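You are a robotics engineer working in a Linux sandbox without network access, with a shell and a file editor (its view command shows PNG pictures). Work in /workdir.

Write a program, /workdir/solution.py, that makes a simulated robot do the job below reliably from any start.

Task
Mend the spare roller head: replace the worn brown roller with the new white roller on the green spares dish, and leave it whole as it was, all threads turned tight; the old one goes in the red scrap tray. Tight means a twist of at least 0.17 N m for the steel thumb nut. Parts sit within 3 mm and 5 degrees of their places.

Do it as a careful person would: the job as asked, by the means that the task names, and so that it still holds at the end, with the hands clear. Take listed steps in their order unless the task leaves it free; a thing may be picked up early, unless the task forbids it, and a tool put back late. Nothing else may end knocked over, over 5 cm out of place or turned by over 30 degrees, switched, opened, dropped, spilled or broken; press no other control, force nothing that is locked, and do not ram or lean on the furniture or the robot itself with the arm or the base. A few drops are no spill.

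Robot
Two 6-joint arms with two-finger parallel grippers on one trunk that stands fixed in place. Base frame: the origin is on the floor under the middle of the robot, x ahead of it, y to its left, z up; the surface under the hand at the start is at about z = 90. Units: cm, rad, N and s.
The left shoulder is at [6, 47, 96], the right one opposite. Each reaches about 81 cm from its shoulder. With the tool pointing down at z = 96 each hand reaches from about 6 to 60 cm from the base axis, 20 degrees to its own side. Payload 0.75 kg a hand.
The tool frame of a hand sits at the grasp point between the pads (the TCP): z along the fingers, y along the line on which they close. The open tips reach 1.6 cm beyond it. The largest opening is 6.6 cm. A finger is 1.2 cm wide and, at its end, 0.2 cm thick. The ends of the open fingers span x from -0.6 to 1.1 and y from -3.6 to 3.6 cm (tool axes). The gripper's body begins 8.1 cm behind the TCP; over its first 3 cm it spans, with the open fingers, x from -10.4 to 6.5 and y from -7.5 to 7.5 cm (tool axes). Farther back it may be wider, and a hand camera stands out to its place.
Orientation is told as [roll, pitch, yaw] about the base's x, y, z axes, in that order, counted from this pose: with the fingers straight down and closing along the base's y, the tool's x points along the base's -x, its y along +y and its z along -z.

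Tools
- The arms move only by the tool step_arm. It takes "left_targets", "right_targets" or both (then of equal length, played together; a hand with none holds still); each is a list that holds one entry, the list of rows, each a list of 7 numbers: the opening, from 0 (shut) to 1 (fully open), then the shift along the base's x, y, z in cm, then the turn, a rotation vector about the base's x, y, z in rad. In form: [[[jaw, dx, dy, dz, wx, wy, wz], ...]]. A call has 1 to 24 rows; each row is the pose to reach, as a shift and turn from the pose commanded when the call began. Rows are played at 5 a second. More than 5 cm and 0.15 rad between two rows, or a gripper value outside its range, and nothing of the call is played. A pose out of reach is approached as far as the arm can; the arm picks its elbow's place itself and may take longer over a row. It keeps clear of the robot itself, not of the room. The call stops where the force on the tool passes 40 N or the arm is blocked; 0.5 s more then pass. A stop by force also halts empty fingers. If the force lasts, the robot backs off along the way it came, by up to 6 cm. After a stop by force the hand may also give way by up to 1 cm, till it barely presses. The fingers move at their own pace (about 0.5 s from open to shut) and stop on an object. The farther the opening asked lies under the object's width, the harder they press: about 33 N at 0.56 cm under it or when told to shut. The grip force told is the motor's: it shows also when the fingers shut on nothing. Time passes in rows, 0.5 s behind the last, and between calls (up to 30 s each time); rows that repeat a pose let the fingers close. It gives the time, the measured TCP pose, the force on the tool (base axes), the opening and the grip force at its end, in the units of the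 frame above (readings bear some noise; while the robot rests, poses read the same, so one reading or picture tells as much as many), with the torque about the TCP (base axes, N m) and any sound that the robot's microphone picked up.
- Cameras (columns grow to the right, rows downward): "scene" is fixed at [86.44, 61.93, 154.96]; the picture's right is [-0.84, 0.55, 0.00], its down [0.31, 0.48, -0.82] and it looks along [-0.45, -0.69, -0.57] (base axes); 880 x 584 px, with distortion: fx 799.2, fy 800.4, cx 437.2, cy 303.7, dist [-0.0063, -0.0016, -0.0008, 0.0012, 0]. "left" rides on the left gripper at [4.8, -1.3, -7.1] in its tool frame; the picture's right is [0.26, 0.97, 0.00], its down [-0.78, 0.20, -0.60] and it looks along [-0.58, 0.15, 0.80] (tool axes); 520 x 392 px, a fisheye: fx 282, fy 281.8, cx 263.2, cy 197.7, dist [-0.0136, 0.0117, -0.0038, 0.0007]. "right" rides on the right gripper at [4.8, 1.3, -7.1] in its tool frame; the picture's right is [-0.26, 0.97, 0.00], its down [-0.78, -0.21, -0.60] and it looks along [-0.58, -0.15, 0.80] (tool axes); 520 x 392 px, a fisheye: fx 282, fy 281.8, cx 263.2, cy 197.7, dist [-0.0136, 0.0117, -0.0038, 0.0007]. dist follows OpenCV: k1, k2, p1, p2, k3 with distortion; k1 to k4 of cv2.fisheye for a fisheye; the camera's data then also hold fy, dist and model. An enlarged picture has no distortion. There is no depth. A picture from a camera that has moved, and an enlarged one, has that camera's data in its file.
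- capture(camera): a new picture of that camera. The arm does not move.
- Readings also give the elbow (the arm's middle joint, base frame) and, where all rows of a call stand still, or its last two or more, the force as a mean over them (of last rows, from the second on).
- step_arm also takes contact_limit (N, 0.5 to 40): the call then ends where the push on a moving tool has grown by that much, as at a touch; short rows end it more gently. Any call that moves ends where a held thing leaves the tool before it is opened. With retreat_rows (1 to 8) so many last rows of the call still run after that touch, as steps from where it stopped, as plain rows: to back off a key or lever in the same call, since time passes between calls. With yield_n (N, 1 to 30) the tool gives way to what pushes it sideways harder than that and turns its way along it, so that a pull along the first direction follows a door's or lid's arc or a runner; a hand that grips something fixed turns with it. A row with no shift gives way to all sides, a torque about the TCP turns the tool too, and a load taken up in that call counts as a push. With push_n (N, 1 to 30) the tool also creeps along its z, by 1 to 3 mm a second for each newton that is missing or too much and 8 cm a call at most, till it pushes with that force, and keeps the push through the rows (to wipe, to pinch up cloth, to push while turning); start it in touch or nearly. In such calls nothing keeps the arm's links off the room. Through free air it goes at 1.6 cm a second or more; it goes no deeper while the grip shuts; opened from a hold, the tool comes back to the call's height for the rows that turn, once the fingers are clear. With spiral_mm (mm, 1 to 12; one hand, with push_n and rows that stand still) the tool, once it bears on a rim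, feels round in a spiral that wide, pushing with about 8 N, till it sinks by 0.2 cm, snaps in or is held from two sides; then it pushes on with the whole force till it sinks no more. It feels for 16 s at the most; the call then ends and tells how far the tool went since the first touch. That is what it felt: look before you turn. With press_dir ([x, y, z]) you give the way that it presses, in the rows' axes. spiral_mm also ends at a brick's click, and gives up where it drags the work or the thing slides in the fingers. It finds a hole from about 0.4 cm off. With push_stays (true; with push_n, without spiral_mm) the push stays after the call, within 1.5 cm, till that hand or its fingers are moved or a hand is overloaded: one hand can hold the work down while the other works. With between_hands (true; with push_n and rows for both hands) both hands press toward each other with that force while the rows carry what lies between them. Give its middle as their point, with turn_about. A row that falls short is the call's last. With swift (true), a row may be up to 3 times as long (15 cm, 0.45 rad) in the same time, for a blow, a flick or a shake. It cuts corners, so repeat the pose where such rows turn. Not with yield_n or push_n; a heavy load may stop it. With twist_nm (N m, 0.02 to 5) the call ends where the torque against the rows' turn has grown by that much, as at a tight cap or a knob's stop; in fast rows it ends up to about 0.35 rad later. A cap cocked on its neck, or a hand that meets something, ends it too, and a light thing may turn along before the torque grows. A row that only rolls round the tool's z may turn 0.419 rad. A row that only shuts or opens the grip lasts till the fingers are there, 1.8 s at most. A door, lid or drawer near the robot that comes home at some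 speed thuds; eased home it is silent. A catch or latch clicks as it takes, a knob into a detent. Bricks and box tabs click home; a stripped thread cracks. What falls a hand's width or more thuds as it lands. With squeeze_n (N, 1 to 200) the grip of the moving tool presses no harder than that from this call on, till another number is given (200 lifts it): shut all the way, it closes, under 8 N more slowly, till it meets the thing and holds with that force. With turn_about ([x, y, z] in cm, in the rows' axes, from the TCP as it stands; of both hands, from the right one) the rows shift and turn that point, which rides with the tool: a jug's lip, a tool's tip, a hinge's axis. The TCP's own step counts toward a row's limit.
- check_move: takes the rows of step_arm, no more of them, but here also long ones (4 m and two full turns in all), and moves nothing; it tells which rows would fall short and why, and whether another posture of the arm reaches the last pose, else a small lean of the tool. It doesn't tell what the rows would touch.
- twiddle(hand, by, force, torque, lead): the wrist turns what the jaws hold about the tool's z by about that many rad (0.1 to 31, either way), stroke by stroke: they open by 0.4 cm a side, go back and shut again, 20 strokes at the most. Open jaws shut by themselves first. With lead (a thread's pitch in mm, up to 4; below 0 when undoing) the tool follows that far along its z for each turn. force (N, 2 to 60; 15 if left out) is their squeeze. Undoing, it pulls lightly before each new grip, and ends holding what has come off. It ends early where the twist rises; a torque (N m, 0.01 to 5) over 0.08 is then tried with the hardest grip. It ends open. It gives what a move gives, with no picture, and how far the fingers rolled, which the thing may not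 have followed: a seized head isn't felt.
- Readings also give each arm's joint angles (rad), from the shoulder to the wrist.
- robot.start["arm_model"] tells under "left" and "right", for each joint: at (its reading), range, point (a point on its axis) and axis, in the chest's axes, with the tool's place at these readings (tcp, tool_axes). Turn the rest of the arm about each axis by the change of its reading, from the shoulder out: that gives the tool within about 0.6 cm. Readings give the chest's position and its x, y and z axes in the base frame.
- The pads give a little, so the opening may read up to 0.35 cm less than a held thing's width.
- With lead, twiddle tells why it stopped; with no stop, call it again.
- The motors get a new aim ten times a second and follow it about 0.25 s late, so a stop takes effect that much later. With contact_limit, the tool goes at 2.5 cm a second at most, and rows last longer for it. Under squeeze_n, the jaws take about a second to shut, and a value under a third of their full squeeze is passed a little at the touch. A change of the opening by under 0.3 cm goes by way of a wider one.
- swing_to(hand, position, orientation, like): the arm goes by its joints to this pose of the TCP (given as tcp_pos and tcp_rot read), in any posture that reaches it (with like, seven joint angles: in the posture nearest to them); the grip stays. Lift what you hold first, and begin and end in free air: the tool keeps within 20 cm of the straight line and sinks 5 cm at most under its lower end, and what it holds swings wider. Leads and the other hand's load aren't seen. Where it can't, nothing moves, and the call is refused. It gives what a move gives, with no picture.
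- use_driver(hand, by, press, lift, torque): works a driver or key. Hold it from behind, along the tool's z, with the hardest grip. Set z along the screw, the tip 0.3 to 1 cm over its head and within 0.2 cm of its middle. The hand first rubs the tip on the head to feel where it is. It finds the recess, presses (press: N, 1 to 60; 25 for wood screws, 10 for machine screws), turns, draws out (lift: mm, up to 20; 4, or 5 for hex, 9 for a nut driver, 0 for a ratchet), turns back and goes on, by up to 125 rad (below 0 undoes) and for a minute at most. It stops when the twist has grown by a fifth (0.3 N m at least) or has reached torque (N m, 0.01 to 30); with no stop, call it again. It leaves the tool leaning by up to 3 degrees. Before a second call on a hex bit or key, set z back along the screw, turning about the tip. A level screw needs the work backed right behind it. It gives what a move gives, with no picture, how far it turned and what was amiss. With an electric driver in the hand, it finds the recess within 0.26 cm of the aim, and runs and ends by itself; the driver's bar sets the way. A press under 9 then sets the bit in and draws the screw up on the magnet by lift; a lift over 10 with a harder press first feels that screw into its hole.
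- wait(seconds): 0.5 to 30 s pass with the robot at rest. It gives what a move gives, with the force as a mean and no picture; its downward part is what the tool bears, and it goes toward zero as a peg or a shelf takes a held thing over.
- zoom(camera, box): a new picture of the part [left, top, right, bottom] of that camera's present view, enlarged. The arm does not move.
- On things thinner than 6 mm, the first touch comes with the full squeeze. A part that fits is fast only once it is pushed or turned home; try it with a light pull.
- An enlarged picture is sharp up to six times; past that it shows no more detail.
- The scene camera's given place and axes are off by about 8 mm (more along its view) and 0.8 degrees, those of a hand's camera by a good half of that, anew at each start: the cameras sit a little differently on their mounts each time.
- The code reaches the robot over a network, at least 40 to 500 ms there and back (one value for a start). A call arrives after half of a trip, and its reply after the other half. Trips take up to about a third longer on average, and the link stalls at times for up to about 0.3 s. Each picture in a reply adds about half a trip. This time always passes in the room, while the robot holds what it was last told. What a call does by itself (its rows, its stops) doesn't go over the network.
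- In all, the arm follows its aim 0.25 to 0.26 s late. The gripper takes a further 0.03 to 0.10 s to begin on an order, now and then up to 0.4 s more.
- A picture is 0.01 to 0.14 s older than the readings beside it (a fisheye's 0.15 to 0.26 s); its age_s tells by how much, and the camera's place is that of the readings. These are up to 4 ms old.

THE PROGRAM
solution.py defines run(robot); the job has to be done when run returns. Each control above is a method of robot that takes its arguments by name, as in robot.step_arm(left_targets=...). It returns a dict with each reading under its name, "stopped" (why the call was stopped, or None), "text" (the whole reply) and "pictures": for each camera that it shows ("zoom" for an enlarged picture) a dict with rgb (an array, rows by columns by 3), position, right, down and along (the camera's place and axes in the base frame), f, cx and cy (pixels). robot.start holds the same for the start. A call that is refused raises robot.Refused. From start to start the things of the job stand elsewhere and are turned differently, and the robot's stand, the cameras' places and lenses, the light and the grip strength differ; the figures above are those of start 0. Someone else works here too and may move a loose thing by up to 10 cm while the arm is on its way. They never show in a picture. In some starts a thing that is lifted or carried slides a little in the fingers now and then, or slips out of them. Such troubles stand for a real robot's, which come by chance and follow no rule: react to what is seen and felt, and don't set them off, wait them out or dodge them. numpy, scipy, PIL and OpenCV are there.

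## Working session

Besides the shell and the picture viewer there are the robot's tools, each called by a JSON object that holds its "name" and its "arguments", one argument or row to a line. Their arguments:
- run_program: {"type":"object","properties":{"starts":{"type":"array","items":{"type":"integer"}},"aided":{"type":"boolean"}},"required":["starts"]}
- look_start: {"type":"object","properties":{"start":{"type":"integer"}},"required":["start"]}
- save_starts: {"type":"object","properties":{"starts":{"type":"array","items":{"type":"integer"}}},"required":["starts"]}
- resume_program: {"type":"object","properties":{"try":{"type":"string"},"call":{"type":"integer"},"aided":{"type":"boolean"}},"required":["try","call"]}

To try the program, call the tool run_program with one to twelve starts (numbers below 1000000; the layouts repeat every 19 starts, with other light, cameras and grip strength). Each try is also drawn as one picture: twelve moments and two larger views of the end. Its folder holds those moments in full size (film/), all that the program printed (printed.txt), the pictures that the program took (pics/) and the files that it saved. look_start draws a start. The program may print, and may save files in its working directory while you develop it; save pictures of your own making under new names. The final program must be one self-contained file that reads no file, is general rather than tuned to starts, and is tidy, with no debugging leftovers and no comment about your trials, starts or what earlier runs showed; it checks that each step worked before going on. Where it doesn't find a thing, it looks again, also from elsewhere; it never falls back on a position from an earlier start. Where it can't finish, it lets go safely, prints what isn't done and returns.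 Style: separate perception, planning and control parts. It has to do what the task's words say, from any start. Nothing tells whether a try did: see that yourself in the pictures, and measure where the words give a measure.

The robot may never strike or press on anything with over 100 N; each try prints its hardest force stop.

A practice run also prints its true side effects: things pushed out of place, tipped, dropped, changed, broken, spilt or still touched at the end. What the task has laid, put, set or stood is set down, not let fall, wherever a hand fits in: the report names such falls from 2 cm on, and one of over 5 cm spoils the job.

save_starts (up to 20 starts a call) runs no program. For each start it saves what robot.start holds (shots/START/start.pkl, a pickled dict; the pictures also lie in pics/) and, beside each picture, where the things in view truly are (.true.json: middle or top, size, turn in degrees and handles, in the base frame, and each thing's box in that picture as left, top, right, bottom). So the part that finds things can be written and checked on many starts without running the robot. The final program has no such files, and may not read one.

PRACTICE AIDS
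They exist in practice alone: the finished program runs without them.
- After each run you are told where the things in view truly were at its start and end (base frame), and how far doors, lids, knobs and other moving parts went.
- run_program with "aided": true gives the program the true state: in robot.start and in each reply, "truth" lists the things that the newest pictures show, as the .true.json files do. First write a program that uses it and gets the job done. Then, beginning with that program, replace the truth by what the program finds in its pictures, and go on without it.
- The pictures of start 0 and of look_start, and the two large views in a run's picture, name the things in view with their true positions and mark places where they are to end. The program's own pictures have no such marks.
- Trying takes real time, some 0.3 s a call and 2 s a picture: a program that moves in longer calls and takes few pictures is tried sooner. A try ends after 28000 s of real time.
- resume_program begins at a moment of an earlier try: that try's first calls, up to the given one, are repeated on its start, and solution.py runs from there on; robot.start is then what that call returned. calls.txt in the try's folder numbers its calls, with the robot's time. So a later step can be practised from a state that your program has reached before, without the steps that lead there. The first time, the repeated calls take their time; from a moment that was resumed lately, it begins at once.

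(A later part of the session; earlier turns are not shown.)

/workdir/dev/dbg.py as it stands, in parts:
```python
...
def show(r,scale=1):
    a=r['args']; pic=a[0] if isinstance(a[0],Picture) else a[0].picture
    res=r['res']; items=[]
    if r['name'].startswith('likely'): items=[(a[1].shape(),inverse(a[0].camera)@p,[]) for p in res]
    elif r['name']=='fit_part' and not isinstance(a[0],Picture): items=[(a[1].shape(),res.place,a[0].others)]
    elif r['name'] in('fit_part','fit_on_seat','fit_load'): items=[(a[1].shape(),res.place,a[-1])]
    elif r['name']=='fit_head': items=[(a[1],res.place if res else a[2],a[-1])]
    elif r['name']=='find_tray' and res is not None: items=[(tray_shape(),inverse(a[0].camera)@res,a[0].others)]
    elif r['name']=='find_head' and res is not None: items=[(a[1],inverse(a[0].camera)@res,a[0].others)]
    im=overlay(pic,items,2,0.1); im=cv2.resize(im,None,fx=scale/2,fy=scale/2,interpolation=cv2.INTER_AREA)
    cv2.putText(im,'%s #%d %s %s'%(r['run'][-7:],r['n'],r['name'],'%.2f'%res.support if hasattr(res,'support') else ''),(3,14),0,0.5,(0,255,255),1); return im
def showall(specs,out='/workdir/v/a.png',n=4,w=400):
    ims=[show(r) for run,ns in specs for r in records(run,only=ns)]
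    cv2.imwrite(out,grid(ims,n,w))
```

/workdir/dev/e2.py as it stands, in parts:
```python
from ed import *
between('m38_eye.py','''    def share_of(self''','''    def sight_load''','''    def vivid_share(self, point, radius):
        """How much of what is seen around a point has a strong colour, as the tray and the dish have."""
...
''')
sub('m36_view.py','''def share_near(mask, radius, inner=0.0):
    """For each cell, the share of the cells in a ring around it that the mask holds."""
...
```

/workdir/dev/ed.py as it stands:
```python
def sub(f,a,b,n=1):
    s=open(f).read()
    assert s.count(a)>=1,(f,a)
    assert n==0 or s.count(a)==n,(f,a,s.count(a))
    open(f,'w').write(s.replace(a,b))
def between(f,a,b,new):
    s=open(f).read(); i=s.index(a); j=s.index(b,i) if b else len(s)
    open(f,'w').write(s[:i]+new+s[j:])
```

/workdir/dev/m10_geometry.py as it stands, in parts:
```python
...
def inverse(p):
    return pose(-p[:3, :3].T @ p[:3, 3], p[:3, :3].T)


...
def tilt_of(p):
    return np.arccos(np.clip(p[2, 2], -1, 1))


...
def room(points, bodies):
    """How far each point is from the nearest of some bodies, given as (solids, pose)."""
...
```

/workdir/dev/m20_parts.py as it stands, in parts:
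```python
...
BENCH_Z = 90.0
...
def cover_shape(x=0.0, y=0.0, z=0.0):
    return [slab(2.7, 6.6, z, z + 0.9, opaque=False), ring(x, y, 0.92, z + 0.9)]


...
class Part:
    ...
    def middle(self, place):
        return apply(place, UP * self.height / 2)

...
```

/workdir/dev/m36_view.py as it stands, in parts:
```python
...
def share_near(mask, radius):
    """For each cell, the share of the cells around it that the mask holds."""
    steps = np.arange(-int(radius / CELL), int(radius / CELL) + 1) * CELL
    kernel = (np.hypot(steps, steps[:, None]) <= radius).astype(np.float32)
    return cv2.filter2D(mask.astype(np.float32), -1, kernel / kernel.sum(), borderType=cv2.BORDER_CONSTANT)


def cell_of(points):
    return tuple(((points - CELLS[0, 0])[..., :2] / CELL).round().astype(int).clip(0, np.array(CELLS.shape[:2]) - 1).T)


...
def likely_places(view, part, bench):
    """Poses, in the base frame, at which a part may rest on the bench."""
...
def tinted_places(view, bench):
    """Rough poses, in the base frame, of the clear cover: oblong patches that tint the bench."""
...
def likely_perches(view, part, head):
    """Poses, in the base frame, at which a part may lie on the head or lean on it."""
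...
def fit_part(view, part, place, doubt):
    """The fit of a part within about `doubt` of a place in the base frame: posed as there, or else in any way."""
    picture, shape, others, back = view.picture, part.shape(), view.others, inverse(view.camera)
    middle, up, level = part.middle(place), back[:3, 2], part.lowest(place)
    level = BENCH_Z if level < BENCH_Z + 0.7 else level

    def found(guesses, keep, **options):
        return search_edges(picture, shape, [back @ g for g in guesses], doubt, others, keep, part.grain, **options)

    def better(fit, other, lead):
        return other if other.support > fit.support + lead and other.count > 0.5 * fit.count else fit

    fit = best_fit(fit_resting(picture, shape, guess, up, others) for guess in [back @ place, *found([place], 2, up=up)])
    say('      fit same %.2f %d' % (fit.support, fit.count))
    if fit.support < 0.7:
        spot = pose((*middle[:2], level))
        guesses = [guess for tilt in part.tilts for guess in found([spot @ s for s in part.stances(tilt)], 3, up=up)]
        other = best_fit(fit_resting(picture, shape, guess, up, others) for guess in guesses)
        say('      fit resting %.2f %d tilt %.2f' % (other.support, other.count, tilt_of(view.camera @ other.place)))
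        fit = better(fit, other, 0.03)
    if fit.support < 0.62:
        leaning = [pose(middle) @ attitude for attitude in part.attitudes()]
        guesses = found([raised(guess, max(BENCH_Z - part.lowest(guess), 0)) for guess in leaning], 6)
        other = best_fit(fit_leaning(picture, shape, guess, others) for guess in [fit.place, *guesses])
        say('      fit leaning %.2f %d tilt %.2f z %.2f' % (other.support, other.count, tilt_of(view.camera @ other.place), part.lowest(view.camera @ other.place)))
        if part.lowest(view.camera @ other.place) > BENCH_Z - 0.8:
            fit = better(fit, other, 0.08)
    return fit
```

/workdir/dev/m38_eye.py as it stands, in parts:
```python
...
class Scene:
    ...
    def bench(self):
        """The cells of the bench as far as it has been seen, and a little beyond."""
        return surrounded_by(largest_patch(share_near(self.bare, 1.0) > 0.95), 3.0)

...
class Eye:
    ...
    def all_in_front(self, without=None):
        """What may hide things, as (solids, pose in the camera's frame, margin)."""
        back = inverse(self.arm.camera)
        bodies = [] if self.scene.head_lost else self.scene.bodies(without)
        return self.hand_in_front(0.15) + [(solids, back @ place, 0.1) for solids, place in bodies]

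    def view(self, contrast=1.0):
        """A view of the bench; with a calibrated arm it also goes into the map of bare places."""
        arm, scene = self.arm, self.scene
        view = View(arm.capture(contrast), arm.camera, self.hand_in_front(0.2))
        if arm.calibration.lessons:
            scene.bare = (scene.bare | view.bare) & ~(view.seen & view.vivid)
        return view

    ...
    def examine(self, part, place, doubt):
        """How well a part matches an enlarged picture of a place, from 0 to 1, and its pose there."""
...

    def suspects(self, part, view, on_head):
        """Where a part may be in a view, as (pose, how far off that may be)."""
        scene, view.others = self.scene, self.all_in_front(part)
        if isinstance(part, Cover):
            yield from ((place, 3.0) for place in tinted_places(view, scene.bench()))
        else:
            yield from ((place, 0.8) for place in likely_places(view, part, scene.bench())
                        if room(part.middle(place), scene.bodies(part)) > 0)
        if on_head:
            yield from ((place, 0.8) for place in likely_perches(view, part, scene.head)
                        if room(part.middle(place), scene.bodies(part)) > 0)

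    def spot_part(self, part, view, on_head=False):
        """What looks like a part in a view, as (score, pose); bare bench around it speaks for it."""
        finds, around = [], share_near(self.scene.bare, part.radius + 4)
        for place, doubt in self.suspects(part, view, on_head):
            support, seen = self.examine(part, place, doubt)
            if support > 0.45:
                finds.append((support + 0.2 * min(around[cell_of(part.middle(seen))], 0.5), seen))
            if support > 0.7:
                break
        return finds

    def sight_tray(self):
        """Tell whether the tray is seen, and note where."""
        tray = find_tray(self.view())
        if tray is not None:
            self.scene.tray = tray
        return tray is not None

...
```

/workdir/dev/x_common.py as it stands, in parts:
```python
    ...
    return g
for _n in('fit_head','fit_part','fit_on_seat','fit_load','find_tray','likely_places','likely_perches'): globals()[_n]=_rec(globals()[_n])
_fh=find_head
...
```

View /workdir/v/a.png

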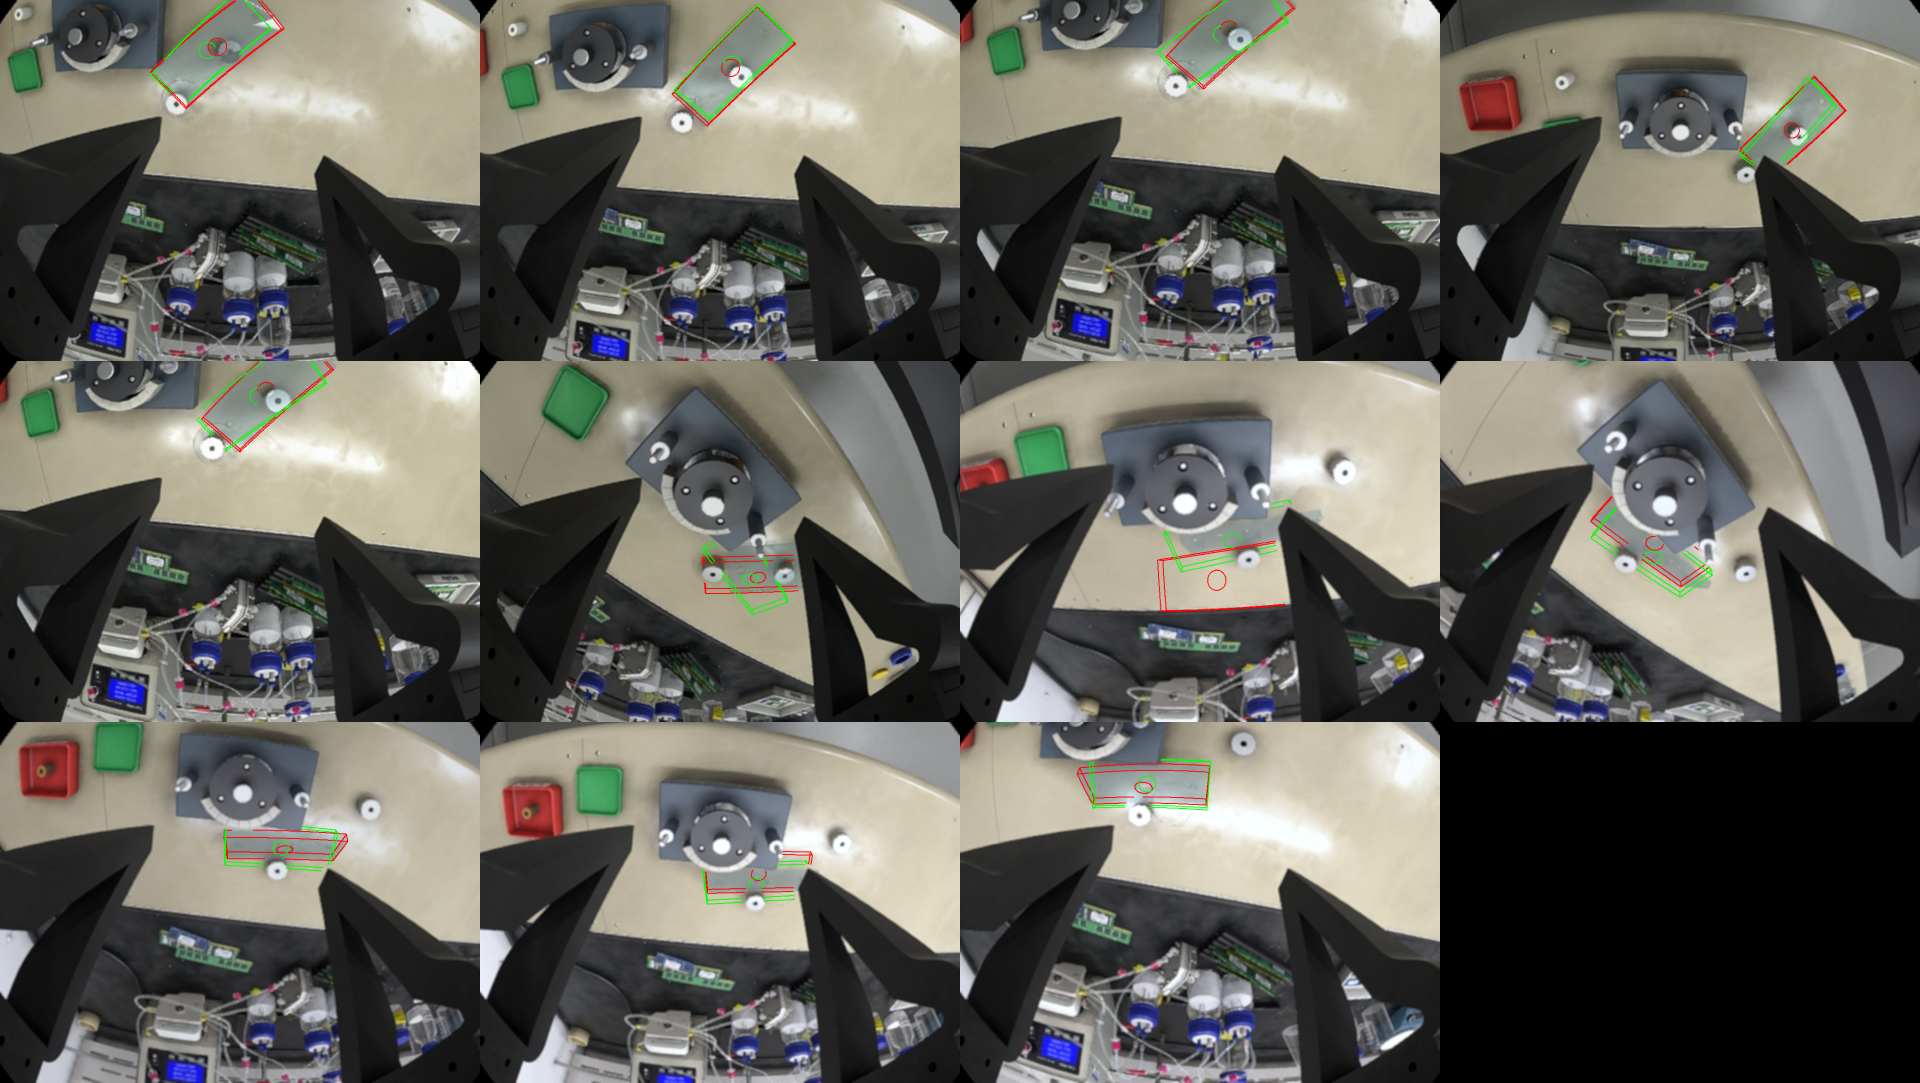

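```bash
cd /workdir/dev && cat > e4.py <<'E'
from ed import *
between('m38_eye.py','''    def suspects(self''','''    def sight_tray''','''    def suspects(self, part, view, on_head):
        """Where a part may be in a view, as (pose, how far off that may be, what else speaks for it)."""
        scene, view.others = self.scene, self.all_in_front(part)
        bodies, around = scene.bodies(part), share_near(scene.bare, part.radius + 4).clip(max=0.5)
        if isinstance(part, Cover):
            yield from ((place, 3.0, 0.2) for place in tinted_places(view, scene.bench()))
        else:
            yield from ((place, 0.8, 0.2 * around[cell_of(part.middle(place))])
                        for place in likely_places(view, part, scene.bench()) if room(part.middle(place), bodies) > 0)
        if on_head:
            yield from ((place, 0.8, 0.05)
                        for place in likely_perches(view, part, scene.head) if room(part.middle(place), bodies) > 0)

    def spot_part(self, part, view, on_head=False):
        """What looks like a part in a view, as (score, pose)."""
        finds = []
        for place, doubt, credit in self.suspects(part, view, on_head):
            support, seen = self.examine(part, place, doubt)
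            if support > 0.45:
                finds.append((support + credit, seen))
            if support + credit > 0.78:
                break
        return finds

''')
sub('m36_view.py','''    if fit.support < 0.62:
        leaning''','''    if fit.support < (0.62 if level == BENCH_Z and tilt_of(place) < 0.08 and not part.lost else 0.72):
        leaning''')
sub('x_common.py',"'likely_places','likely_perches')","'likely_places','likely_perches','tinted_places')")
sub('dbg.py',"""    if r['name'].startswith('likely')""","""    if r['name']=='tinted_places': items=[(cover_shape(),inverse(a[0].camera)@p,[]) for p in res]
    elif r['name'].startswith('likely')""")
sub('x_drop.py','SEED=0','SEED=1')
E
python3 e4.py && ./build.sh "x_common.py x_drop.py"
```

```text
built
```

{"name": "run_program", "arguments": {
  "starts": [11,14,18,8,4,9],
  "aided": true
}}

```text
start 11: the program ran to its end; ended at 982 s after 445 calls; force stops 0; side effects: none; picture: runs/029_start11/film.png
truly, at the start (base frame, cm): white roller middle [59.6, 25.3, 91.1], turned -25.0 degrees; white roller middle [49.1, 13.2, 94.7], turned -90.0 degrees; white roller middle [49.1, 16.8, 94.7], turned -90.0 degrees; black rotor plate middle [48.0, 15.0, 96.8], turned -90.0 degrees; clear head cover middle [48.0, 15.0, 97.0], turned -90.0 degrees; steel thumb nut middle [48.0, 20.2, 98.2], turned -90.0 degrees; steel thumb nut middle [48.0, 9.8, 98.2], turned -90.0 degrees; worn brown roller middle [45.9, 15.0, 94.7], turned -90.0 degrees; red scrap tray top [52.5, -10.4, 90.4], turned -64.0 degrees; spare roller head middle [48.0, 15.0, 94.2], turned -90.0 degrees; red scrap tray middle [52.5, -10.4, 91.2], turned -64.0 degrees; green spares dish middle [53.1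, 1.5, 90.4], turned -111.0 degrees; pump plug middle [60.7, -32.7, 107.0], turned -90.0 degrees
truly, at the end (base frame, cm): white roller middle [45.9, 15.0, 94.7], turned 21.0 degrees; white roller middle [49.1, 13.1, 94.7], turned -90.0 degrees; white roller middle [49.1, 16.8, 94.7], turned -90.0 degrees; black rotor plate middle [48.0, 15.0, 96.8], turned -90.0 degrees; clear head cover middle [48.1, 14.9, 97.0], turned -90.0 degrees; steel thumb nut middle [48.0, 20.2, 98.2], turned -53.0 degrees; steel thumb nut middle [48.0, 9.8, 98.2], turned -9.0 degrees; worn brown roller middle [53.4, -9.7, 91.5], turned -153.0 degrees; red scrap tray top [52.5, -10.4, 90.4], turned -64.0 degrees; pump plug middle [60.7, -32.7, 107.0], turned -90.0 degrees; spare roller head middle [48.0, 15.0, 94.2], turned -90.0 degrees; red scrap tray middle [52.5, -10.4, 91.2], turned -64.0 degrees

start 14: the program ran to its end; ended at 590 s after 317 calls; force stops 0; side effects: none; picture: runs/029_start14/film.png
truly, at the start (base frame, cm): white roller middle [39.1, 1.8, 91.1], turned -67.0 degrees; black rotor plate middle [43.0, 15.0, 96.8], turned -90.0 degrees; clear head cover middle [43.0, 15.0, 97.0], turned -90.0 degrees; steel thumb nut middle [43.0, 20.2, 98.2], turned -90.0 degrees; steel thumb nut middle [43.0, 9.8, 98.2], turned -90.0 degrees; worn brown roller middle [40.9, 15.0, 94.7], turned -90.0 degrees; red scrap tray top [40.6, -10.5, 90.4], turned -95.0 degrees; red scrap tray middle [40.6, -10.5, 91.2], turned -95.0 degrees; spare roller head middle [43.0, 15.0, 94.2], turned -90.0 degrees; green spares dish middle [47.3, 0.1, 90.4], turned -85.0 degrees; pump plug middle [55.7, -32.7, 107.0], turned -90.0 degrees
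truly, at the end (base frame, cm): white roller middle [39.1, 1.8, 91.1], turned -67.0 degrees; white roller middle [42.6, 15.7, 94.7], turned -82.0 degrees; white roller middle [42.1, 19.3, 94.7], turned -82.0 degrees; black rotor plate middle [41.3, 17.4, 96.8], turned -82.0 degrees; clear head cover middle [47.9, 24.5, 91.4], turned -68.0 degrees; steel thumb nut middle [40.8, 29.5, 90.8], turned 116.0 degrees; steel thumb nut middle [51.9, 22.6, 90.8], turned -46.0 degrees; worn brown roller middle [39.3, 17.1, 94.7], turned -82.0 degrees; red scrap tray top [40.6, -10.5, 90.4], turned -95.0 degrees; pump plug middle [55.7, -32.7, 107.0], turned -90.0 degrees; spare roller head middle [41.3, 17.4, 94.2], turned -82.0 degrees; red scrap tray middle [40.6, -10.5, 91.2], turned -95.0 degrees
gave up 3 the hand cannot get at the cover

start 18: the program ran to its end; ended at 1270 s after 529 calls; force stops 0; side effects: none; picture: runs/029_start18/film.png
truly, at the start (base frame, cm): white roller middle [35.5, 20.4, 91.1], turned 62.0 degrees; white roller middle [44.1, 18.2, 94.7], turned -90.0 degrees; white roller middle [44.1, 21.8, 94.7], turned -90.0 degrees; black rotor plate middle [43.0, 20.0, 96.8], turned -90.0 degrees; clear head cover middle [43.0, 20.0, 97.0], turned -90.0 degrees; steel thumb nut middle [43.0, 25.2, 98.2], turned -90.0 degrees; steel thumb nut middle [43.0, 14.8, 98.2], turned -90.0 degrees; red scrap tray top [41.9, -4.8, 90.4], turned -96.0 degrees; spare roller head middle [43.0, 20.0, 94.2], turned -90.0 degrees; pump plug middle [55.7, -27.7, 107.0], turned -90.0 degrees; green spares dish middle [40.1, 5.2, 90.4], turned -94.0 degrees
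truly, at the end (base frame, cm): white roller middle [40.8, 20.0, 94.7], turned 55.0 degrees; white roller middle [43.9, 18.1, 94.7], turned -92.0 degrees; white roller middle [44.0, 21.7, 94.7], turned -92.0 degrees; black rotor plate middle [42.9, 20.0, 96.8], turned -91.0 degrees; clear head cover middle [43.0, 19.9, 97.0], turned -92.0 degrees; steel thumb nut middle [43.0, 25.2, 98.2], turned 59.0 degrees; steel thumb nut middle [42.8, 14.8, 98.2], turned -99.0 degrees; worn brown roller middle [42.3, -4.6, 91.5], turned -117.0 degrees; red scrap tray top [41.9, -4.9, 90.4], turned -96.0 degrees; pump plug middle [55.7, -27.7, 107.0], turned -90.0 degrees; spare roller head middle [42.9, 20.0, 94.2], turned -92.0 degrees; green spares dish middle [40.1, 5.2, 90.4], turned -94.0 degrees; red scrap tray middle [41.9, -4.9, 91.2], turned -96.0 degrees

start 8: the program ran to its end; ended at 1237 s after 549 calls; force stops 0; side effects: none; picture: runs/029_start8/film.png
truly, at the start (base frame, cm): white roller middle [56.2, 19.2, 91.1], turned -111.0 degrees; white roller middle [44.1, 8.2, 94.7], turned -90.0 degrees; white roller middle [44.1, 11.8, 94.7], turned -90.0 degrees; black rotor plate middle [43.0, 10.0, 96.8], turned -90.0 degrees; clear head cover middle [43.0, 10.0, 97.0], turned -90.0 degrees; steel thumb nut middle [43.0, 15.2, 98.2], turned -90.0 degrees; steel thumb nut middle [43.0, 4.8, 98.2], turned -90.0 degrees; red scrap tray top [42.8, -13.9, 90.4], turned -55.0 degrees; spare roller head middle [43.0, 10.0, 94.2], turned -90.0 degrees; green spares dish middle [44.0, -2.1, 90.4], turned -90.0 degrees; red scrap tray middle [42.8, -13.9, 91.2], turned -55.0 degrees; pump plug middle [55.7, -37.7, 107.0], turned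 -90.0 degrees
truly, at the end (base frame, cm): white roller middle [40.9, 10.0, 94.7], turned -127.0 degrees; white roller middle [44.0, 8.2, 94.7], turned -90.0 degrees; white roller middle [44.0, 11.8, 94.7], turned -90.0 degrees; black rotor plate middle [43.0, 10.0, 96.8], turned -90.0 degrees; clear head cover middle [42.9, 9.9, 97.0], turned -90.0 degrees; steel thumb nut middle [43.0, 15.2, 98.2], turned 174.0 degrees; steel thumb nut middle [42.9, 4.8, 98.2], turned -142.0 degrees; worn brown roller middle [43.3, -14.4, 91.5], turned -35.0 degrees; red scrap tray top [42.8, -14.6, 90.4], turned -54.0 degrees; pump plug middle [55.7, -37.7, 107.0], turned -90.0 degrees; red scrap tray middle [42.8, -14.6, 91.2], turned -54.0 degrees; spare roller head middle [42.9, 10.0, 94.2], turned -90.0 degrees; green spares dish middle [44.0, -2.1, 90.4], turned -90.0 degrees

start 4: the program ran to its end; ended at 1051 s after 392 calls; force stops 0; side effects: none; picture: runs/029_start4/film.png
truly, at the start (base frame, cm): white roller middle [49.3, 10.4, 91.1], turned 84.0 degrees; black rotor plate middle [38.0, 5.0, 96.8], turned -90.0 degrees; clear head cover middle [38.0, 5.0, 97.0], turned -90.0 degrees; steel thumb nut middle [38.0, 10.2, 98.2], turned -90.0 degrees; steel thumb nut middle [38.0, -0.2, 98.2], turned -90.0 degrees; worn brown roller middle [35.9, 5.0, 94.7], turned -90.0 degrees; red scrap tray top [37.4, -17.9, 90.4], turned -90.0 degrees; green spares dish middle [37.0, -7.7, 90.4], turned -101.0 degrees; spare roller head middle [38.0, 5.0, 94.2], turned -90.0 degrees; red scrap tray middle [37.4, -17.9, 91.2], turned -90.0 degrees; pump plug middle [50.7, -42.7, 107.0], turned -90.0 degrees; laptop memory module middle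 [63.6, -0.7, 90.5], turned 72.0 degrees; memory module middle [65.1, 1.0, 90.2], turned -99.0 degrees
truly, at the end (base frame, cm): white roller middle [49.3, 10.4, 91.1], turned 84.0 degrees; white roller middle [39.0, 3.2, 94.7], turned -90.0 degrees; white roller middle [39.0, 6.8, 94.7], turned -90.0 degrees; black rotor plate middle [38.0, 5.0, 96.8], turned -90.0 degrees; clear head cover middle [38.0, 6.3, 98.9], turned -86.0 degrees; steel thumb nut middle [40.9, 18.2, 90.8], turned -101.0 degrees; steel thumb nut middle [46.3, 15.3, 90.8], turned 45.0 degrees; worn brown roller middle [35.9, 5.0, 94.7], turned -90.0 degrees; red scrap tray top [37.4, -17.9, 90.4], turned -90.0 degrees; pump plug middle [50.7, -42.7, 107.0], turned -90.0 degrees; red scrap tray middle [37.4, -17.9, 91.2], turned -90.0 degrees; green spares dish middle [37.0, -7.7, 90.4], turned -101.0 degrees; spare roller head middle [38.0, 5.0, 94.2], turned -90.0 degrees
gave up 3 the cover is nowhere to be seen

start 9: the program ran to its end; ended at 727 s after 298 calls; force stops 0; side effects: ph worn was dropped, not set down; picture: runs/029_start9/film.png
truly, at the start (base frame, cm): white roller middle [42.6, 24.7, 91.1], turned -114.0 degrees; white roller middle [49.1, 13.2, 94.7], turned -90.0 degrees; white roller middle [49.1, 16.8, 94.7], turned -90.0 degrees; black rotor plate middle [48.0, 15.0, 96.8], turned -90.0 degrees; clear head cover middle [48.0, 15.0, 97.0], turned -90.0 degrees; steel thumb nut middle [48.0, 20.2, 98.2], turned -90.0 degrees; steel thumb nut middle [48.0, 9.8, 98.2], turned -90.0 degrees; worn brown roller middle [45.9, 15.0, 94.7], turned -90.0 degrees; red scrap tray top [49.9, -11.2, 90.4], turned -110.0 degrees; spare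 roller head middle [48.0, 15.0, 94.2], turned -90.0 degrees; pump plug middle [60.7, -32.7, 107.0], turned -90.0 degrees; green spares dish middle [46.5, 3.3, 90.4], turned -97.0 degrees
truly, at the end (base frame, cm): white roller middle [42.6, 24.7, 91.1], turned -114.0 degrees; white roller middle [49.1, 13.2, 94.7], turned -90.0 degrees; white roller middle [49.1, 16.8, 94.7], turned -90.0 degrees; black rotor plate middle [57.2, 31.5, 91.0], turned -92.0 degrees; clear head cover middle [54.7, 40.5, 90.4], turned -2.0 degrees; steel thumb nut middle [49.9, 29.6, 90.8], turned -41.0 degrees; steel thumb nut middle [45.4, 32.5, 90.8], turned 19.0 degrees; worn brown roller middle [0.2, 20.0, 5.3], turned -132.0 degrees; red scrap tray top [49.9, -11.2, 90.4], turned -110.0 degrees; pump plug middle [60.7, -32.7, 107.0], turned -90.0 degrees; spare roller head middle [48.0, 15.0, 94.2], turned -90.0 degrees; red scrap tray middle [49.9, -11.2, 91.2], turned -110.0 degrees; green spares dish middle [46.5, 3.3, 90.4], turned -97.0 degrees
gave up 5 the worn roller is nowhere to be seen
```

```bash
cd /workdir && for s in 11 18 8 9 14 4; do echo "== $s"; grep -E "DROPPED|SETBACK|GAVE|SOUND|STOP" runs/029_start$s/log.txt | cut -c1-130; done
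```

```text
== 11
   DROPPED cover [48.534 15.666 98.086] 0.0
SETBACK the left arm was dropped by harness | call 130 t 318 real 659
   STOP 143 stopped in row 2 (left hand): the held thing left the tool; the commanded pose is now the measured one
SETBACK the left arm was stopped in row 2 (left hand): the held thing left the tool; the commanded pose is now the measured one | 
   DROPPED new roller [ 56.242  23.283 100.409] 0.01
SETBACK the left arm was dropped by harness | call 235 t 512 real 947
SETBACK the new roller is not where it was | call 243 t 527 real 975
   STOP 366 stopped in row 16 (left hand): the torque grew by the amount asked; the commanded pose is now the measured one
   STOP 428 stopped in row 24 (left hand): the torque grew by the amount asked; the commanded pose is now the measured one
== 18
   SOUND 71 ['heard: thud']
   DROPPED thumb nut [43.959 31.527 98.171] 0.0
SETBACK the left arm was dropped by harness | call 72 t 195 real 413
   DROPPED thumb nut [46.261 34.51  93.543] 0.0
SETBACK the left arm was dropped by harness | call 159 t 359 real 704
   DROPPED thumb nut [46.384 35.166 93.723] 0.0
SETBACK the left arm was dropped by harness | call 180 t 405 real 773
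   DROPPED thumb nut [42.31  31.186 91.658] 0.03
SETBACK the left arm was dropped by harness | call 212 t 505 real 931
   DROPPED cover [51.17  35.995 92.611] 0.0
SETBACK the left arm was dropped by harness | call 282 t 685 real 1252
   STOP 458 stopped in row 19 (left hand): the torque grew by the amount asked; the commanded pose is now the measured one
   STOP 514 stopped in row 4 (left hand): the torque grew by the amount asked; the commanded pose is now the measured one
== 8
SETBACK the thumb nut slipped out of the fingers | call 64 t 158 real 323
   STOP 65 stopped in row 1 (left hand): the held thing left the tool; the commanded pose is now the measured one
   SOUND 98 ['heard: thud']
   DROPPED thumb nut [43.819 22.81  96.809] 0.0
SETBACK the left arm was dropped by harness | call 99 t 230 real 485
   DROPPED thumb nut [ 45.216   9.352 100.216] 0.0
SETBACK the left arm was dropped by harness | call 146 t 354 real 727
SETBACK the fingers missed the cover | call 224 t 547 real 1095
   DROPPED cover [ 47.526  22.417 100.511] 0.01
SETBACK the left arm was dropped by harness | call 237 t 571 real 1145
   SOUND 300 ['heard: thud']
   DROPPED worn roller [34.988 -0.67  96.297] 0.0
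SETBACK the left arm was dropped by harness | call 301 t 682 real 1353
   DROPPED new roller [57.271 19.297 91.192] 1.47
SETBACK the new roller slipped out of the fingers | call 353 t 790 real 1520
SETBACK the cover is not where it was | call 380 t 831 real 1587
   STOP 473 stopped in row 15 (left hand): the torque grew by the amount asked; the commanded pose is now the measured one
   STOP 535 stopped in row 3 (left hand): the torque grew by the amount asked; the commanded pose is now the measured one
== 9
   DROPPED thumb nut [50.101 30.005 89.626] 2.37
   DROPPED rotor plate [48.412 15.274 97.021] 1.42
   SOUND 201 ['heard: thud, thud']
   DROPPED worn roller [40.349  1.923 93.975] 0.0
SETBACK the right arm was dropped by harness | call 202 t 426 real 845
SETBACK the worn roller is nowhere to be seen | call 226 t 496 real 977
SETBACK the worn roller is nowhere to be seen | call 250 t 576 real 1142
SETBACK the worn roller is nowhere to be seen | call 273 t 649 real 1322
SETBACK the worn roller is nowhere to be seen | call 297 t 722 real 1458
GAVE UP the worn roller is nowhere to be seen
== 14
   DROPPED thumb nut [ 42.42   20.091 100.367] 0.0
SETBACK the left arm was dropped by harness | call 73 t 156 real 323
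   STOP 90 stopped in row 8 (left hand): the held thing left the tool; the commanded pose is now the measured one
SETBACK the left arm was stopped in row 8 (left hand): the held thing left the tool; the commanded pose is now the measured one | 
   STOP 107 stopped in row 8 (left hand): the held thing left the tool; the commanded pose is now the measured one
SETBACK the left arm was stopped in row 8 (left hand): the held thing left the tool; the commanded pose is now the measured one | 
   DROPPED thumb nut [43.404 11.366 99.349] 0.02
SETBACK the left arm was dropped by harness | call 181 t 359 real 738
   STOP 197 stopped in row 7 (left hand): the held thing left the tool; the commanded pose is now the measured one
SETBACK the left arm was stopped in row 7 (left hand): the held thing left the tool; the commanded pose is now the measured one | 
   DROPPED cover [ 45.717  26.223 100.273] 0.0
SETBACK the left arm was dropped by harness | call 240 t 438 real 870
SETBACK the hand cannot get at the cover | call 246 t 449 real 893
SETBACK the hand cannot get at the cover | call 255 t 467 real 920
SETBACK the hand cannot get at the cover | call 262 t 478 real 948
SETBACK the hand cannot get at the cover | call 315 t 581 real 1163
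GAVE UP the hand cannot get at the cover
== 4
   DROPPED thumb nut [ 38.569  10.685 100.147] 0.0
SETBACK the left arm was dropped by harness | call 65 t 138 real 290
   DROPPED thumb nut [46.862 15.589 95.037] 0.01
SETBACK the left arm was dropped by harness | call 135 t 277 real 602
   DROPPED cover [ 38.619  11.13  100.112] 0.0
SETBACK the left arm was dropped by harness | call 153 t 313 real 667
SETBACK the cover is nowhere to be seen | call 220 t 499 real 1011
SETBACK the cover is nowhere to be seen | call 279 t 682 real 1388
SETBACK the cover is nowhere to be seen | call 343 t 880 real 1724
SETBACK the cover is nowhere to be seen | call 390 t 1042 real 1978
GAVE UP the cover is nowhere to be seen
```

```bash
cd /workdir && grep -v "      s \|      fit " runs/029_start14/log.txt | sed -n '/STEP 1/,/STEP 2/p' | cut -c1-230 | sed -n '20,75p'
```

```text
   grip [-0.031  0.106  0.011] 2.35 [ 0.09  0.01 -0.06] 98.9/-7 98.2/-89
   stroke 5.59 [-0.022  0.064  0.033] 2.35 [ 0.5 -1.2  2.6] [ 0.    0.03 -0.03] None 98.9/-47 98.2/-89
   lifted [-0.077  0.05   1.119] of 1.20 [-1.2  1.8 -2.9] 2.32
   load thumb nut sup 0.56 153 [-0.117  0.125  0.105 -0.003 -0.019 -0.   ] 2.32 #12
   spot cost 0.59 [44.4 28.4 90. ]
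   release cost 0.07 roll 0.32 tilt 0.00
   low route [[0.0, 1.2000000476837158], [5.0, 1.2000000476837158], [6.0, 0.6000000238418579], [9.0, -4.599999904632568]]
   DROPPED thumb nut [ 42.42   20.091 100.367] 0.0
   truth#73 roller(39.1,1.8,91.1)/-67/0 roller(44.0,16.9,94.7)/-89/0 plate(43.0,15.1,96.8)/-89/0 cover(42.9,15.1,97.0)/-89/0 nut(42.9,20.3,98.8)/-48/0 nut(43.0,9.9,98.2)/-89/0 brown(40.8,15.0,94.7)/-89/0 head(42.9,15.1,94.2)/-89/0
SETBACK the left arm was dropped by harness | call 73 t 156 real 323
   head sup 0.51 1163 [ 0.002  0.061 -0.019] [-0.072 -0.331  0.412] True #13
   seat thumb nut sup 0.57 178 [-0.128 -0.015  0.824  0.001 -0.003 -0.   ] [220.5 223.5 225. ] #14
   head sup 0.55 855 [-0.029 -0.025  0.066] [-0.199 -0.37   0.227] False #15
   seat thumb nut sup 0.60 194 [ 0.058 -0.029  0.6    0.001 -0.001 -0.   ] [149.5 152.  153.5] #16
   grip [ 0.072 -0.031  0.073] 2.37 [-0.18  0.02 -0.09] 98.8/-48 98.2/-89
   stroke 0.58 [-0.047 -0.064  0.116] 2.38 [ 1.  -0.3 -1. ] [-0.02  0.01 -0.27] None 98.8/-46 98.2/-89
   grip [-0.057 -0.056  0.117] 2.42 [-0.18 -0.15  0.08] 98.8/-46 98.2/-89
   STOP 90 stopped in row 8 (left hand): the held thing left the tool; the commanded pose is now the measured one
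   stroke 2.07 [ 0.286 -0.812  0.361] 0.0 [-1.5  2.6 -1.1] [ 0.02 -0.05  0.06] stopped in row 8 (left hand): the held thing left the tool; the commanded pose is now the measured o 98.8/-48 98.2/-82
   truth#90 roller(39.1,1.8,91.1)/-67/0 roller(43.5,17.8,94.7)/-82/0 plate(42.7,15.9,96.8)/-82/0 cover(42.6,15.9,97.0)/-82/0 nut(41.9,21.1,98.8)/-48/0 nut(43.3,10.8,98.2)/-82/0 brown(40.6,15.6,94.7)/-82/0 head(42.6,15.9,94.2)/-82/
SETBACK the left arm was stopped in row 8 (left hand): the held thing left the tool; the commanded pose is now the measured one | call 90 t 174 real 369
   head sup 0.58 900 [-0.307  0.884  0.052] [ 0.421 -0.179  7.289] True #17
   seat thumb nut sup 0.61 192 [ 0.033  0.017  0.591 -0.001  0.001 -0.   ] [105. 106. 107.] #18
   grip [ 0.068  0.006 -0.103] 2.36 [ 0.06  0.   -0.01] 98.8/-48 98.2/-82
   stroke 0.58 [-0.079 -0.052 -0.104] 2.36 [-0.3  0.4  1.2] [ 0.03 -0.05 -0.42] None 98.8/-39 98.2/-82
   grip [-0.089 -0.057 -0.113] 2.43 [-0.09 -0.04 -0.04] 98.8/-39 98.2/-82
   STOP 107 stopped in row 8 (left hand): the held thing left the tool; the commanded pose is now the measured one
   stroke 2.11 [ 0.499 -0.654  0.18 ] 0.36 [ 0.8 -0.8 -0.8] [-0.02 -0.02  0.05] stopped in row 8 (left hand): the held thing left the tool; the commanded pose is now the measured o 98.8/-33 98.2/-75
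   truth#107 roller(39.1,1.8,91.1)/-67/0 roller(42.9,18.8,94.7)/-75/0 plate(42.4,16.8,96.8)/-74/0 cover(42.4,16.8,97.0)/-75/0 nut(41.0,21.8,98.8)/-33/0 nut(43.7,11.8,98.2)/-75/0 brown(40.4,16.2,94.7)/-75/0 head(42.4,16.8,94.2)/-75
SETBACK the left arm was stopped in row 8 (left hand): the held thing left the tool; the commanded pose is now the measured one | call 107 t 198 real 415
   head sup 0.57 916 [-0.29   0.825  0.036] [-0.085  0.07   7.523] True #19
   seat thumb nut sup 0.62 193 [ 0.005  0.021  0.561 -0.001 -0.001 -0.   ] [113. 117. 118.] #20
   grip [0.046 0.058 0.011] 2.33 [ 0.07 -0.14 -0.07] 98.8/-39 98.2/-75
   stroke 0.59 [-0.115  0.002  0.028] 2.33 [-1.3  1.3  0.4] [-0.04  0.08 -0.41] None 98.8/-31 98.2/-75
   grip [-0.157  0.025  0.029] 2.36 [-0.05 -0.04 -0.02] 98.8/-31 98.2/-75
   stroke 4.98 [0.018 0.207 0.2  ] 2.36 [-1.3  1.6  0.6] [-0.02  0.   -0.03] None 99.0/-105 98.2/-75
   grip [0.046 0.019 0.201] 2.44 [ 0.09  0.02 -0.07] 98.9/-107 98.2/-75
   stroke 5.59 [0.075 0.078 0.351] 2.44 [-0.9 -0.5  1.8] [-0.01 -0.02 -0.08] None 99.0/-146 98.2/-75
   grip [-0.042  0.088  0.013] 2.38 [ 0.02 -0.06 -0.08] 98.9/-149 98.2/-75
   stroke 5.59 [0.089 0.133 0.167] 2.38 [-1.1  1.3  0.6] [ 0.02 -0.01 -0.11] None 99.0/171 98.2/-75
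   grip [-0.062  0.066  0.033] 2.4 [ 0.02 -0.05 -0.05] 98.9/170 98.2/-75
   stroke 5.59 [0.033 0.183 0.07 ] 2.39 [-2.5  2.7 -0.1] [-0.02 -0.06 -0.04] None 98.9/132 98.2/-75
   lifted [-0.048  0.017  1.17 ] of 1.20 [-0.6  0.7 -3.1] 2.36
   load thumb nut sup 0.59 150 [ 0.021  0.013 -0.018  0.029  0.028  0.   ] 2.36 #21
   spot cost 0.50 [40.4 29.2 90. ]
   release cost 0.12 roll -0.43 tilt 0.00
   low route [[0.0, 1.2999999523162842], [5.0, 1.2999999523162842], [8.0, -4.699999809265137]]
   vivid 56 0
   load thumb nut sup 0.63 151 [-0.013  0.008  0.014  0.     0.002  0.   ] 2.36 #22
   went 0.33
   went 0.04
   down [ 0.118 -0.066 -0.037  0.001  0.006  0.006]
   part thumb nut sup 0.63 195 tilt 0.01 [40.515 29.148 90.738] [-0.     0.02  -0.025  0.007 -0.003 -0.   ] [154. 157. 158.] #23
   truth#142 roller(39.1,1.8,91.1)/-67/0 plate(42.4,16.8,96.8)/-74/0 cover(42.3,16.8,97.0)/-75/0 nut(40.8,29.5,90.8)/116/0 nut(43.7,11.8,98.2)/-75/0 brown(40.4,16.2,94.7)/-74/0 head(42.3,16.8,94.2)/-75/0
STEP 2 take the thumb nut off | call 142 t 261 real 571
```

```bash
cd /workdir && grep -v "      s \|      fit " runs/029_start14/log.txt | sed -n '/STEP 3/,$p' | cut -c1-260 | head -24; echo; grep -v "      s " runs/029_start4/log.txt | sed -n '/STEP 3/,$p' | cut -c1-260 | head -30
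```

```text
STEP 3 take the cover off | call 229 t 420 real 848
   grasp cover left cost 0.11 roll -0.71 lean 0.00 crowd 0.00 strain 0.11
   head sup 0.46 1053 [0.037 0.026 0.107] [0.108 0.342 0.277] True #35
   gripped cover 5.33 32.8
   lifted [ 0.034 -0.004  1.289] of 2.70 [-1.5  1.2 -3.9] 5.33
   lifted [ 0.011 -0.016  2.63 ] of 2.70 [-0.9 -0.6 -2.4] 5.33
   load cover sup 0.58 799 [-0.005  0.053  0.033 -0.016  0.011 -0.006] 5.33 #36
   spot cost 1.28 [50. 36. 90.]
   release cost 0.13 roll -0.01 tilt 0.00
   low route [[0.0, 1.2999999523162842], [15.0, 1.2000000476837158], [19.0, -6.800000190734863], [22.0, -7.199999809265137]]
   DROPPED cover [ 45.717  26.223 100.273] 0.0
   truth#240 roller(39.1,1.8,91.1)/-67/0 roller(42.1,19.3,94.7)/-82/0 plate(41.3,17.4,96.8)/-82/0 cover(47.9,24.5,91.4)/-68/21 nut(40.8,29.5,90.8)/116/0 nut(51.9,22.6,90.8)/-46/0 brown(39.3,17.1,94.7)/-82/0 head(41.3,17.4,94.2)/-82/0
SETBACK the left arm was dropped by harness | call 240 t 438 real 870
   part cover sup 0.76 1029 tilt 0.34 [47.781 24.288 91.413] [ 0.311 -0.903  0.988  0.476  0.201 -3.054] [132. 142. 137.] #38
   part cover sup 0.70 938 tilt 0.35 [47.772 24.222 91.299] [-0.004 -0.066 -0.112 -0.001 -0.013 -0.001] [118. 126. 119.] #39
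   grasp cover left cost 23.51 roll -0.66 lean 0.52 crowd 20.30 strain 0.62
   truth#246 roller(39.1,1.8,91.1)/-67/0 roller(42.1,19.3,94.7)/-82/0 plate(41.3,17.4,96.8)/-82/0 cover(47.9,24.5,91.4)/-68/21 nut(40.8,29.5,90.8)/116/0 nut(51.9,22.6,90.8)/-46/0 brown(39.3,17.1,94.7)/-82/0 head(41.3,17.4,94.2)/-82/0
SETBACK the hand cannot get at the cover | call 246 t 449 real 893
   head sup 0.70 878 [ 0.133  0.015 -0.034] [ 0.148 -0.37  -0.243] True #40
   seat cover sup 0.11 871 [-0.034 -0.039 -0.131 -0.     0.001  0.001] [74. 76. 80.] #41
   part cover sup 0.77 642 tilt 0.34 [47.64  24.348 91.308] [ 0.029 -1.308  0.884  0.493  0.176 -3.004] [109. 116. 107.] #43
   part cover sup 0.73 926 tilt 0.35 [47.756 24.209 91.335] [ 0.117 -0.138  0.027  0.002 -0.003  0.002] [121. 130. 122.] #44
   grasp cover left cost 23.28 roll -0.66 lean 0.45 crowd 20.53 strain 0.55
   truth#255 roller(39.1,1.8,91.1)/-67/0 roller(42.1,19.3,94.7)/-82/0 plate(41.3,17.4,96.8)/-82/0 cover(47.9,24.5,91.4)/-68/21 nut(40.8,29.5,90.8)/116/0 nut(51.9,22.6,90.8)/-46/0 brown(39.3,17.1,94.7)/-82/0 head(41.3,17.4,94.2)/-82/0

STEP 3 take the cover off | call 143 t 296 real 636
   grasp cover left cost 0.18 roll -0.67 lean 0.08 crowd 0.00 strain 0.18
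   head sup 0.45 998 [-0.001  0.017  0.03 ] [0.247 0.387 0.132] True #24
   gripped cover 5.3 32.6
   lifted [-0.039 -0.024  1.123] of 2.70 [-3.5  4.2 -4.5] 5.3
   lifted [-0.019 -0.022  2.802] of 2.70 [-5.6  7.3 -4.1] 5.3
   load cover sup 0.76 787 [ 0.008  0.102 -0.011 -0.003 -0.001  0.002] 5.3 #25
   spot cost 1.52 [40.8 29.2 90. ]
   release cost 0.46 roll -0.05 tilt 0.00
   low route [[0.0, 1.100000023841858], [17.0, 1.2000000476837158], [20.0, -4.800000190734863], [21.0, -5.900000095367432], [23.0, -5.900000095367432], [24.0, -7.300000190734863], [26.0, -7.300000190734863]]
   DROPPED cover [ 38.619  11.13  100.112] 0.0
   truth#153 roller(49.3,10.4,91.1)/84/0 roller(39.0,6.8,94.7)/-90/0 plate(38.0,5.0,96.8)/-90/0 cover(38.0,6.3,98.9)/-86/0 nut(40.9,18.2,90.8)/-101/0 nut(46.3,15.3,90.8)/45/0 brown(35.9,5.0,94.7)/-90/0 head(38.0,5.0,94.2)/-90/0 tray(37.4,-17.9,91.2)/-90/0
SETBACK the left arm was dropped by harness | call 153 t 313 real 667
   head sup 0.52 861 [ 0.034 -0.049 -0.039] [ 0.168 -0.65  -0.246] True #26
   seat cover sup 0.19 789 [-0.025  0.026  2.08  -0.001 -0.001  0.002] [144.  147.5 133. ] #27
      fit same 0.38 599
      fit resting 0.38 599 tilt 0.00
      fit leaning 0.51 1044 tilt 0.67 z 93.28
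   part cover sup 0.51 1044 tilt 0.67 [45.995 -0.213 96.431] [ 0.751  1.471  6.079  0.925  0.284 -2.758] [173. 161. 131.] #29
      fit same 0.36 472
      fit resting 0.36 427 tilt 0.00
      fit leaning 0.74 405 tilt 0.62 z 87.72
   part cover sup 0.36 472 tilt 0.00 [44.564  4.692 90.202] [-0.785 -0.673 -0.248  0.002 -0.004  3.057] [147. 149. 131.] #30
      fit same 0.24 894
      fit resting 0.29 1044 tilt 0.02
      fit leaning 0.41 905 tilt 0.60 z 89.65
   part cover sup 0.41 905 tilt 0.60 [29.818 -0.282 94.029] [-0.177  1.087  2.083  0.07   0.187 -0.208] [155. 144. 116.] #32
      fit same 0.19 1042
      fit resting 0.32 1044 tilt 0.01
      fit leaning 0.49 961 tilt 0.48 z 90.73
```

```bash
cd /workdir/dev && grep -h "   stroke 0.[56]" ../runs/029_start{11,18,8,9,4}/log.txt ../runs/027_start*/log.txt | sed 's/.*\] \[\(.*\)\] None.*/\1/' | awk '{printf "%s ", $3}'; echo; python3 - <<'E'
exec(open('dbg.py').read())
showall([('029_start4',[26,27,28,29,31,32,33,36,37,38,39,40])],n=4,w=480)
E
```

```text
-0.06 -0.05 -0.02 -0.06 -0.11 -0.04 -0.11 -0.07 -0.09 -0.03 -0.01 -0.02 -0.06 -0.06 -0.06 -0.09 -0.11 -0.08 -0.07 -0.05 -0.06 -0.06 -0.11 -0.08 
```

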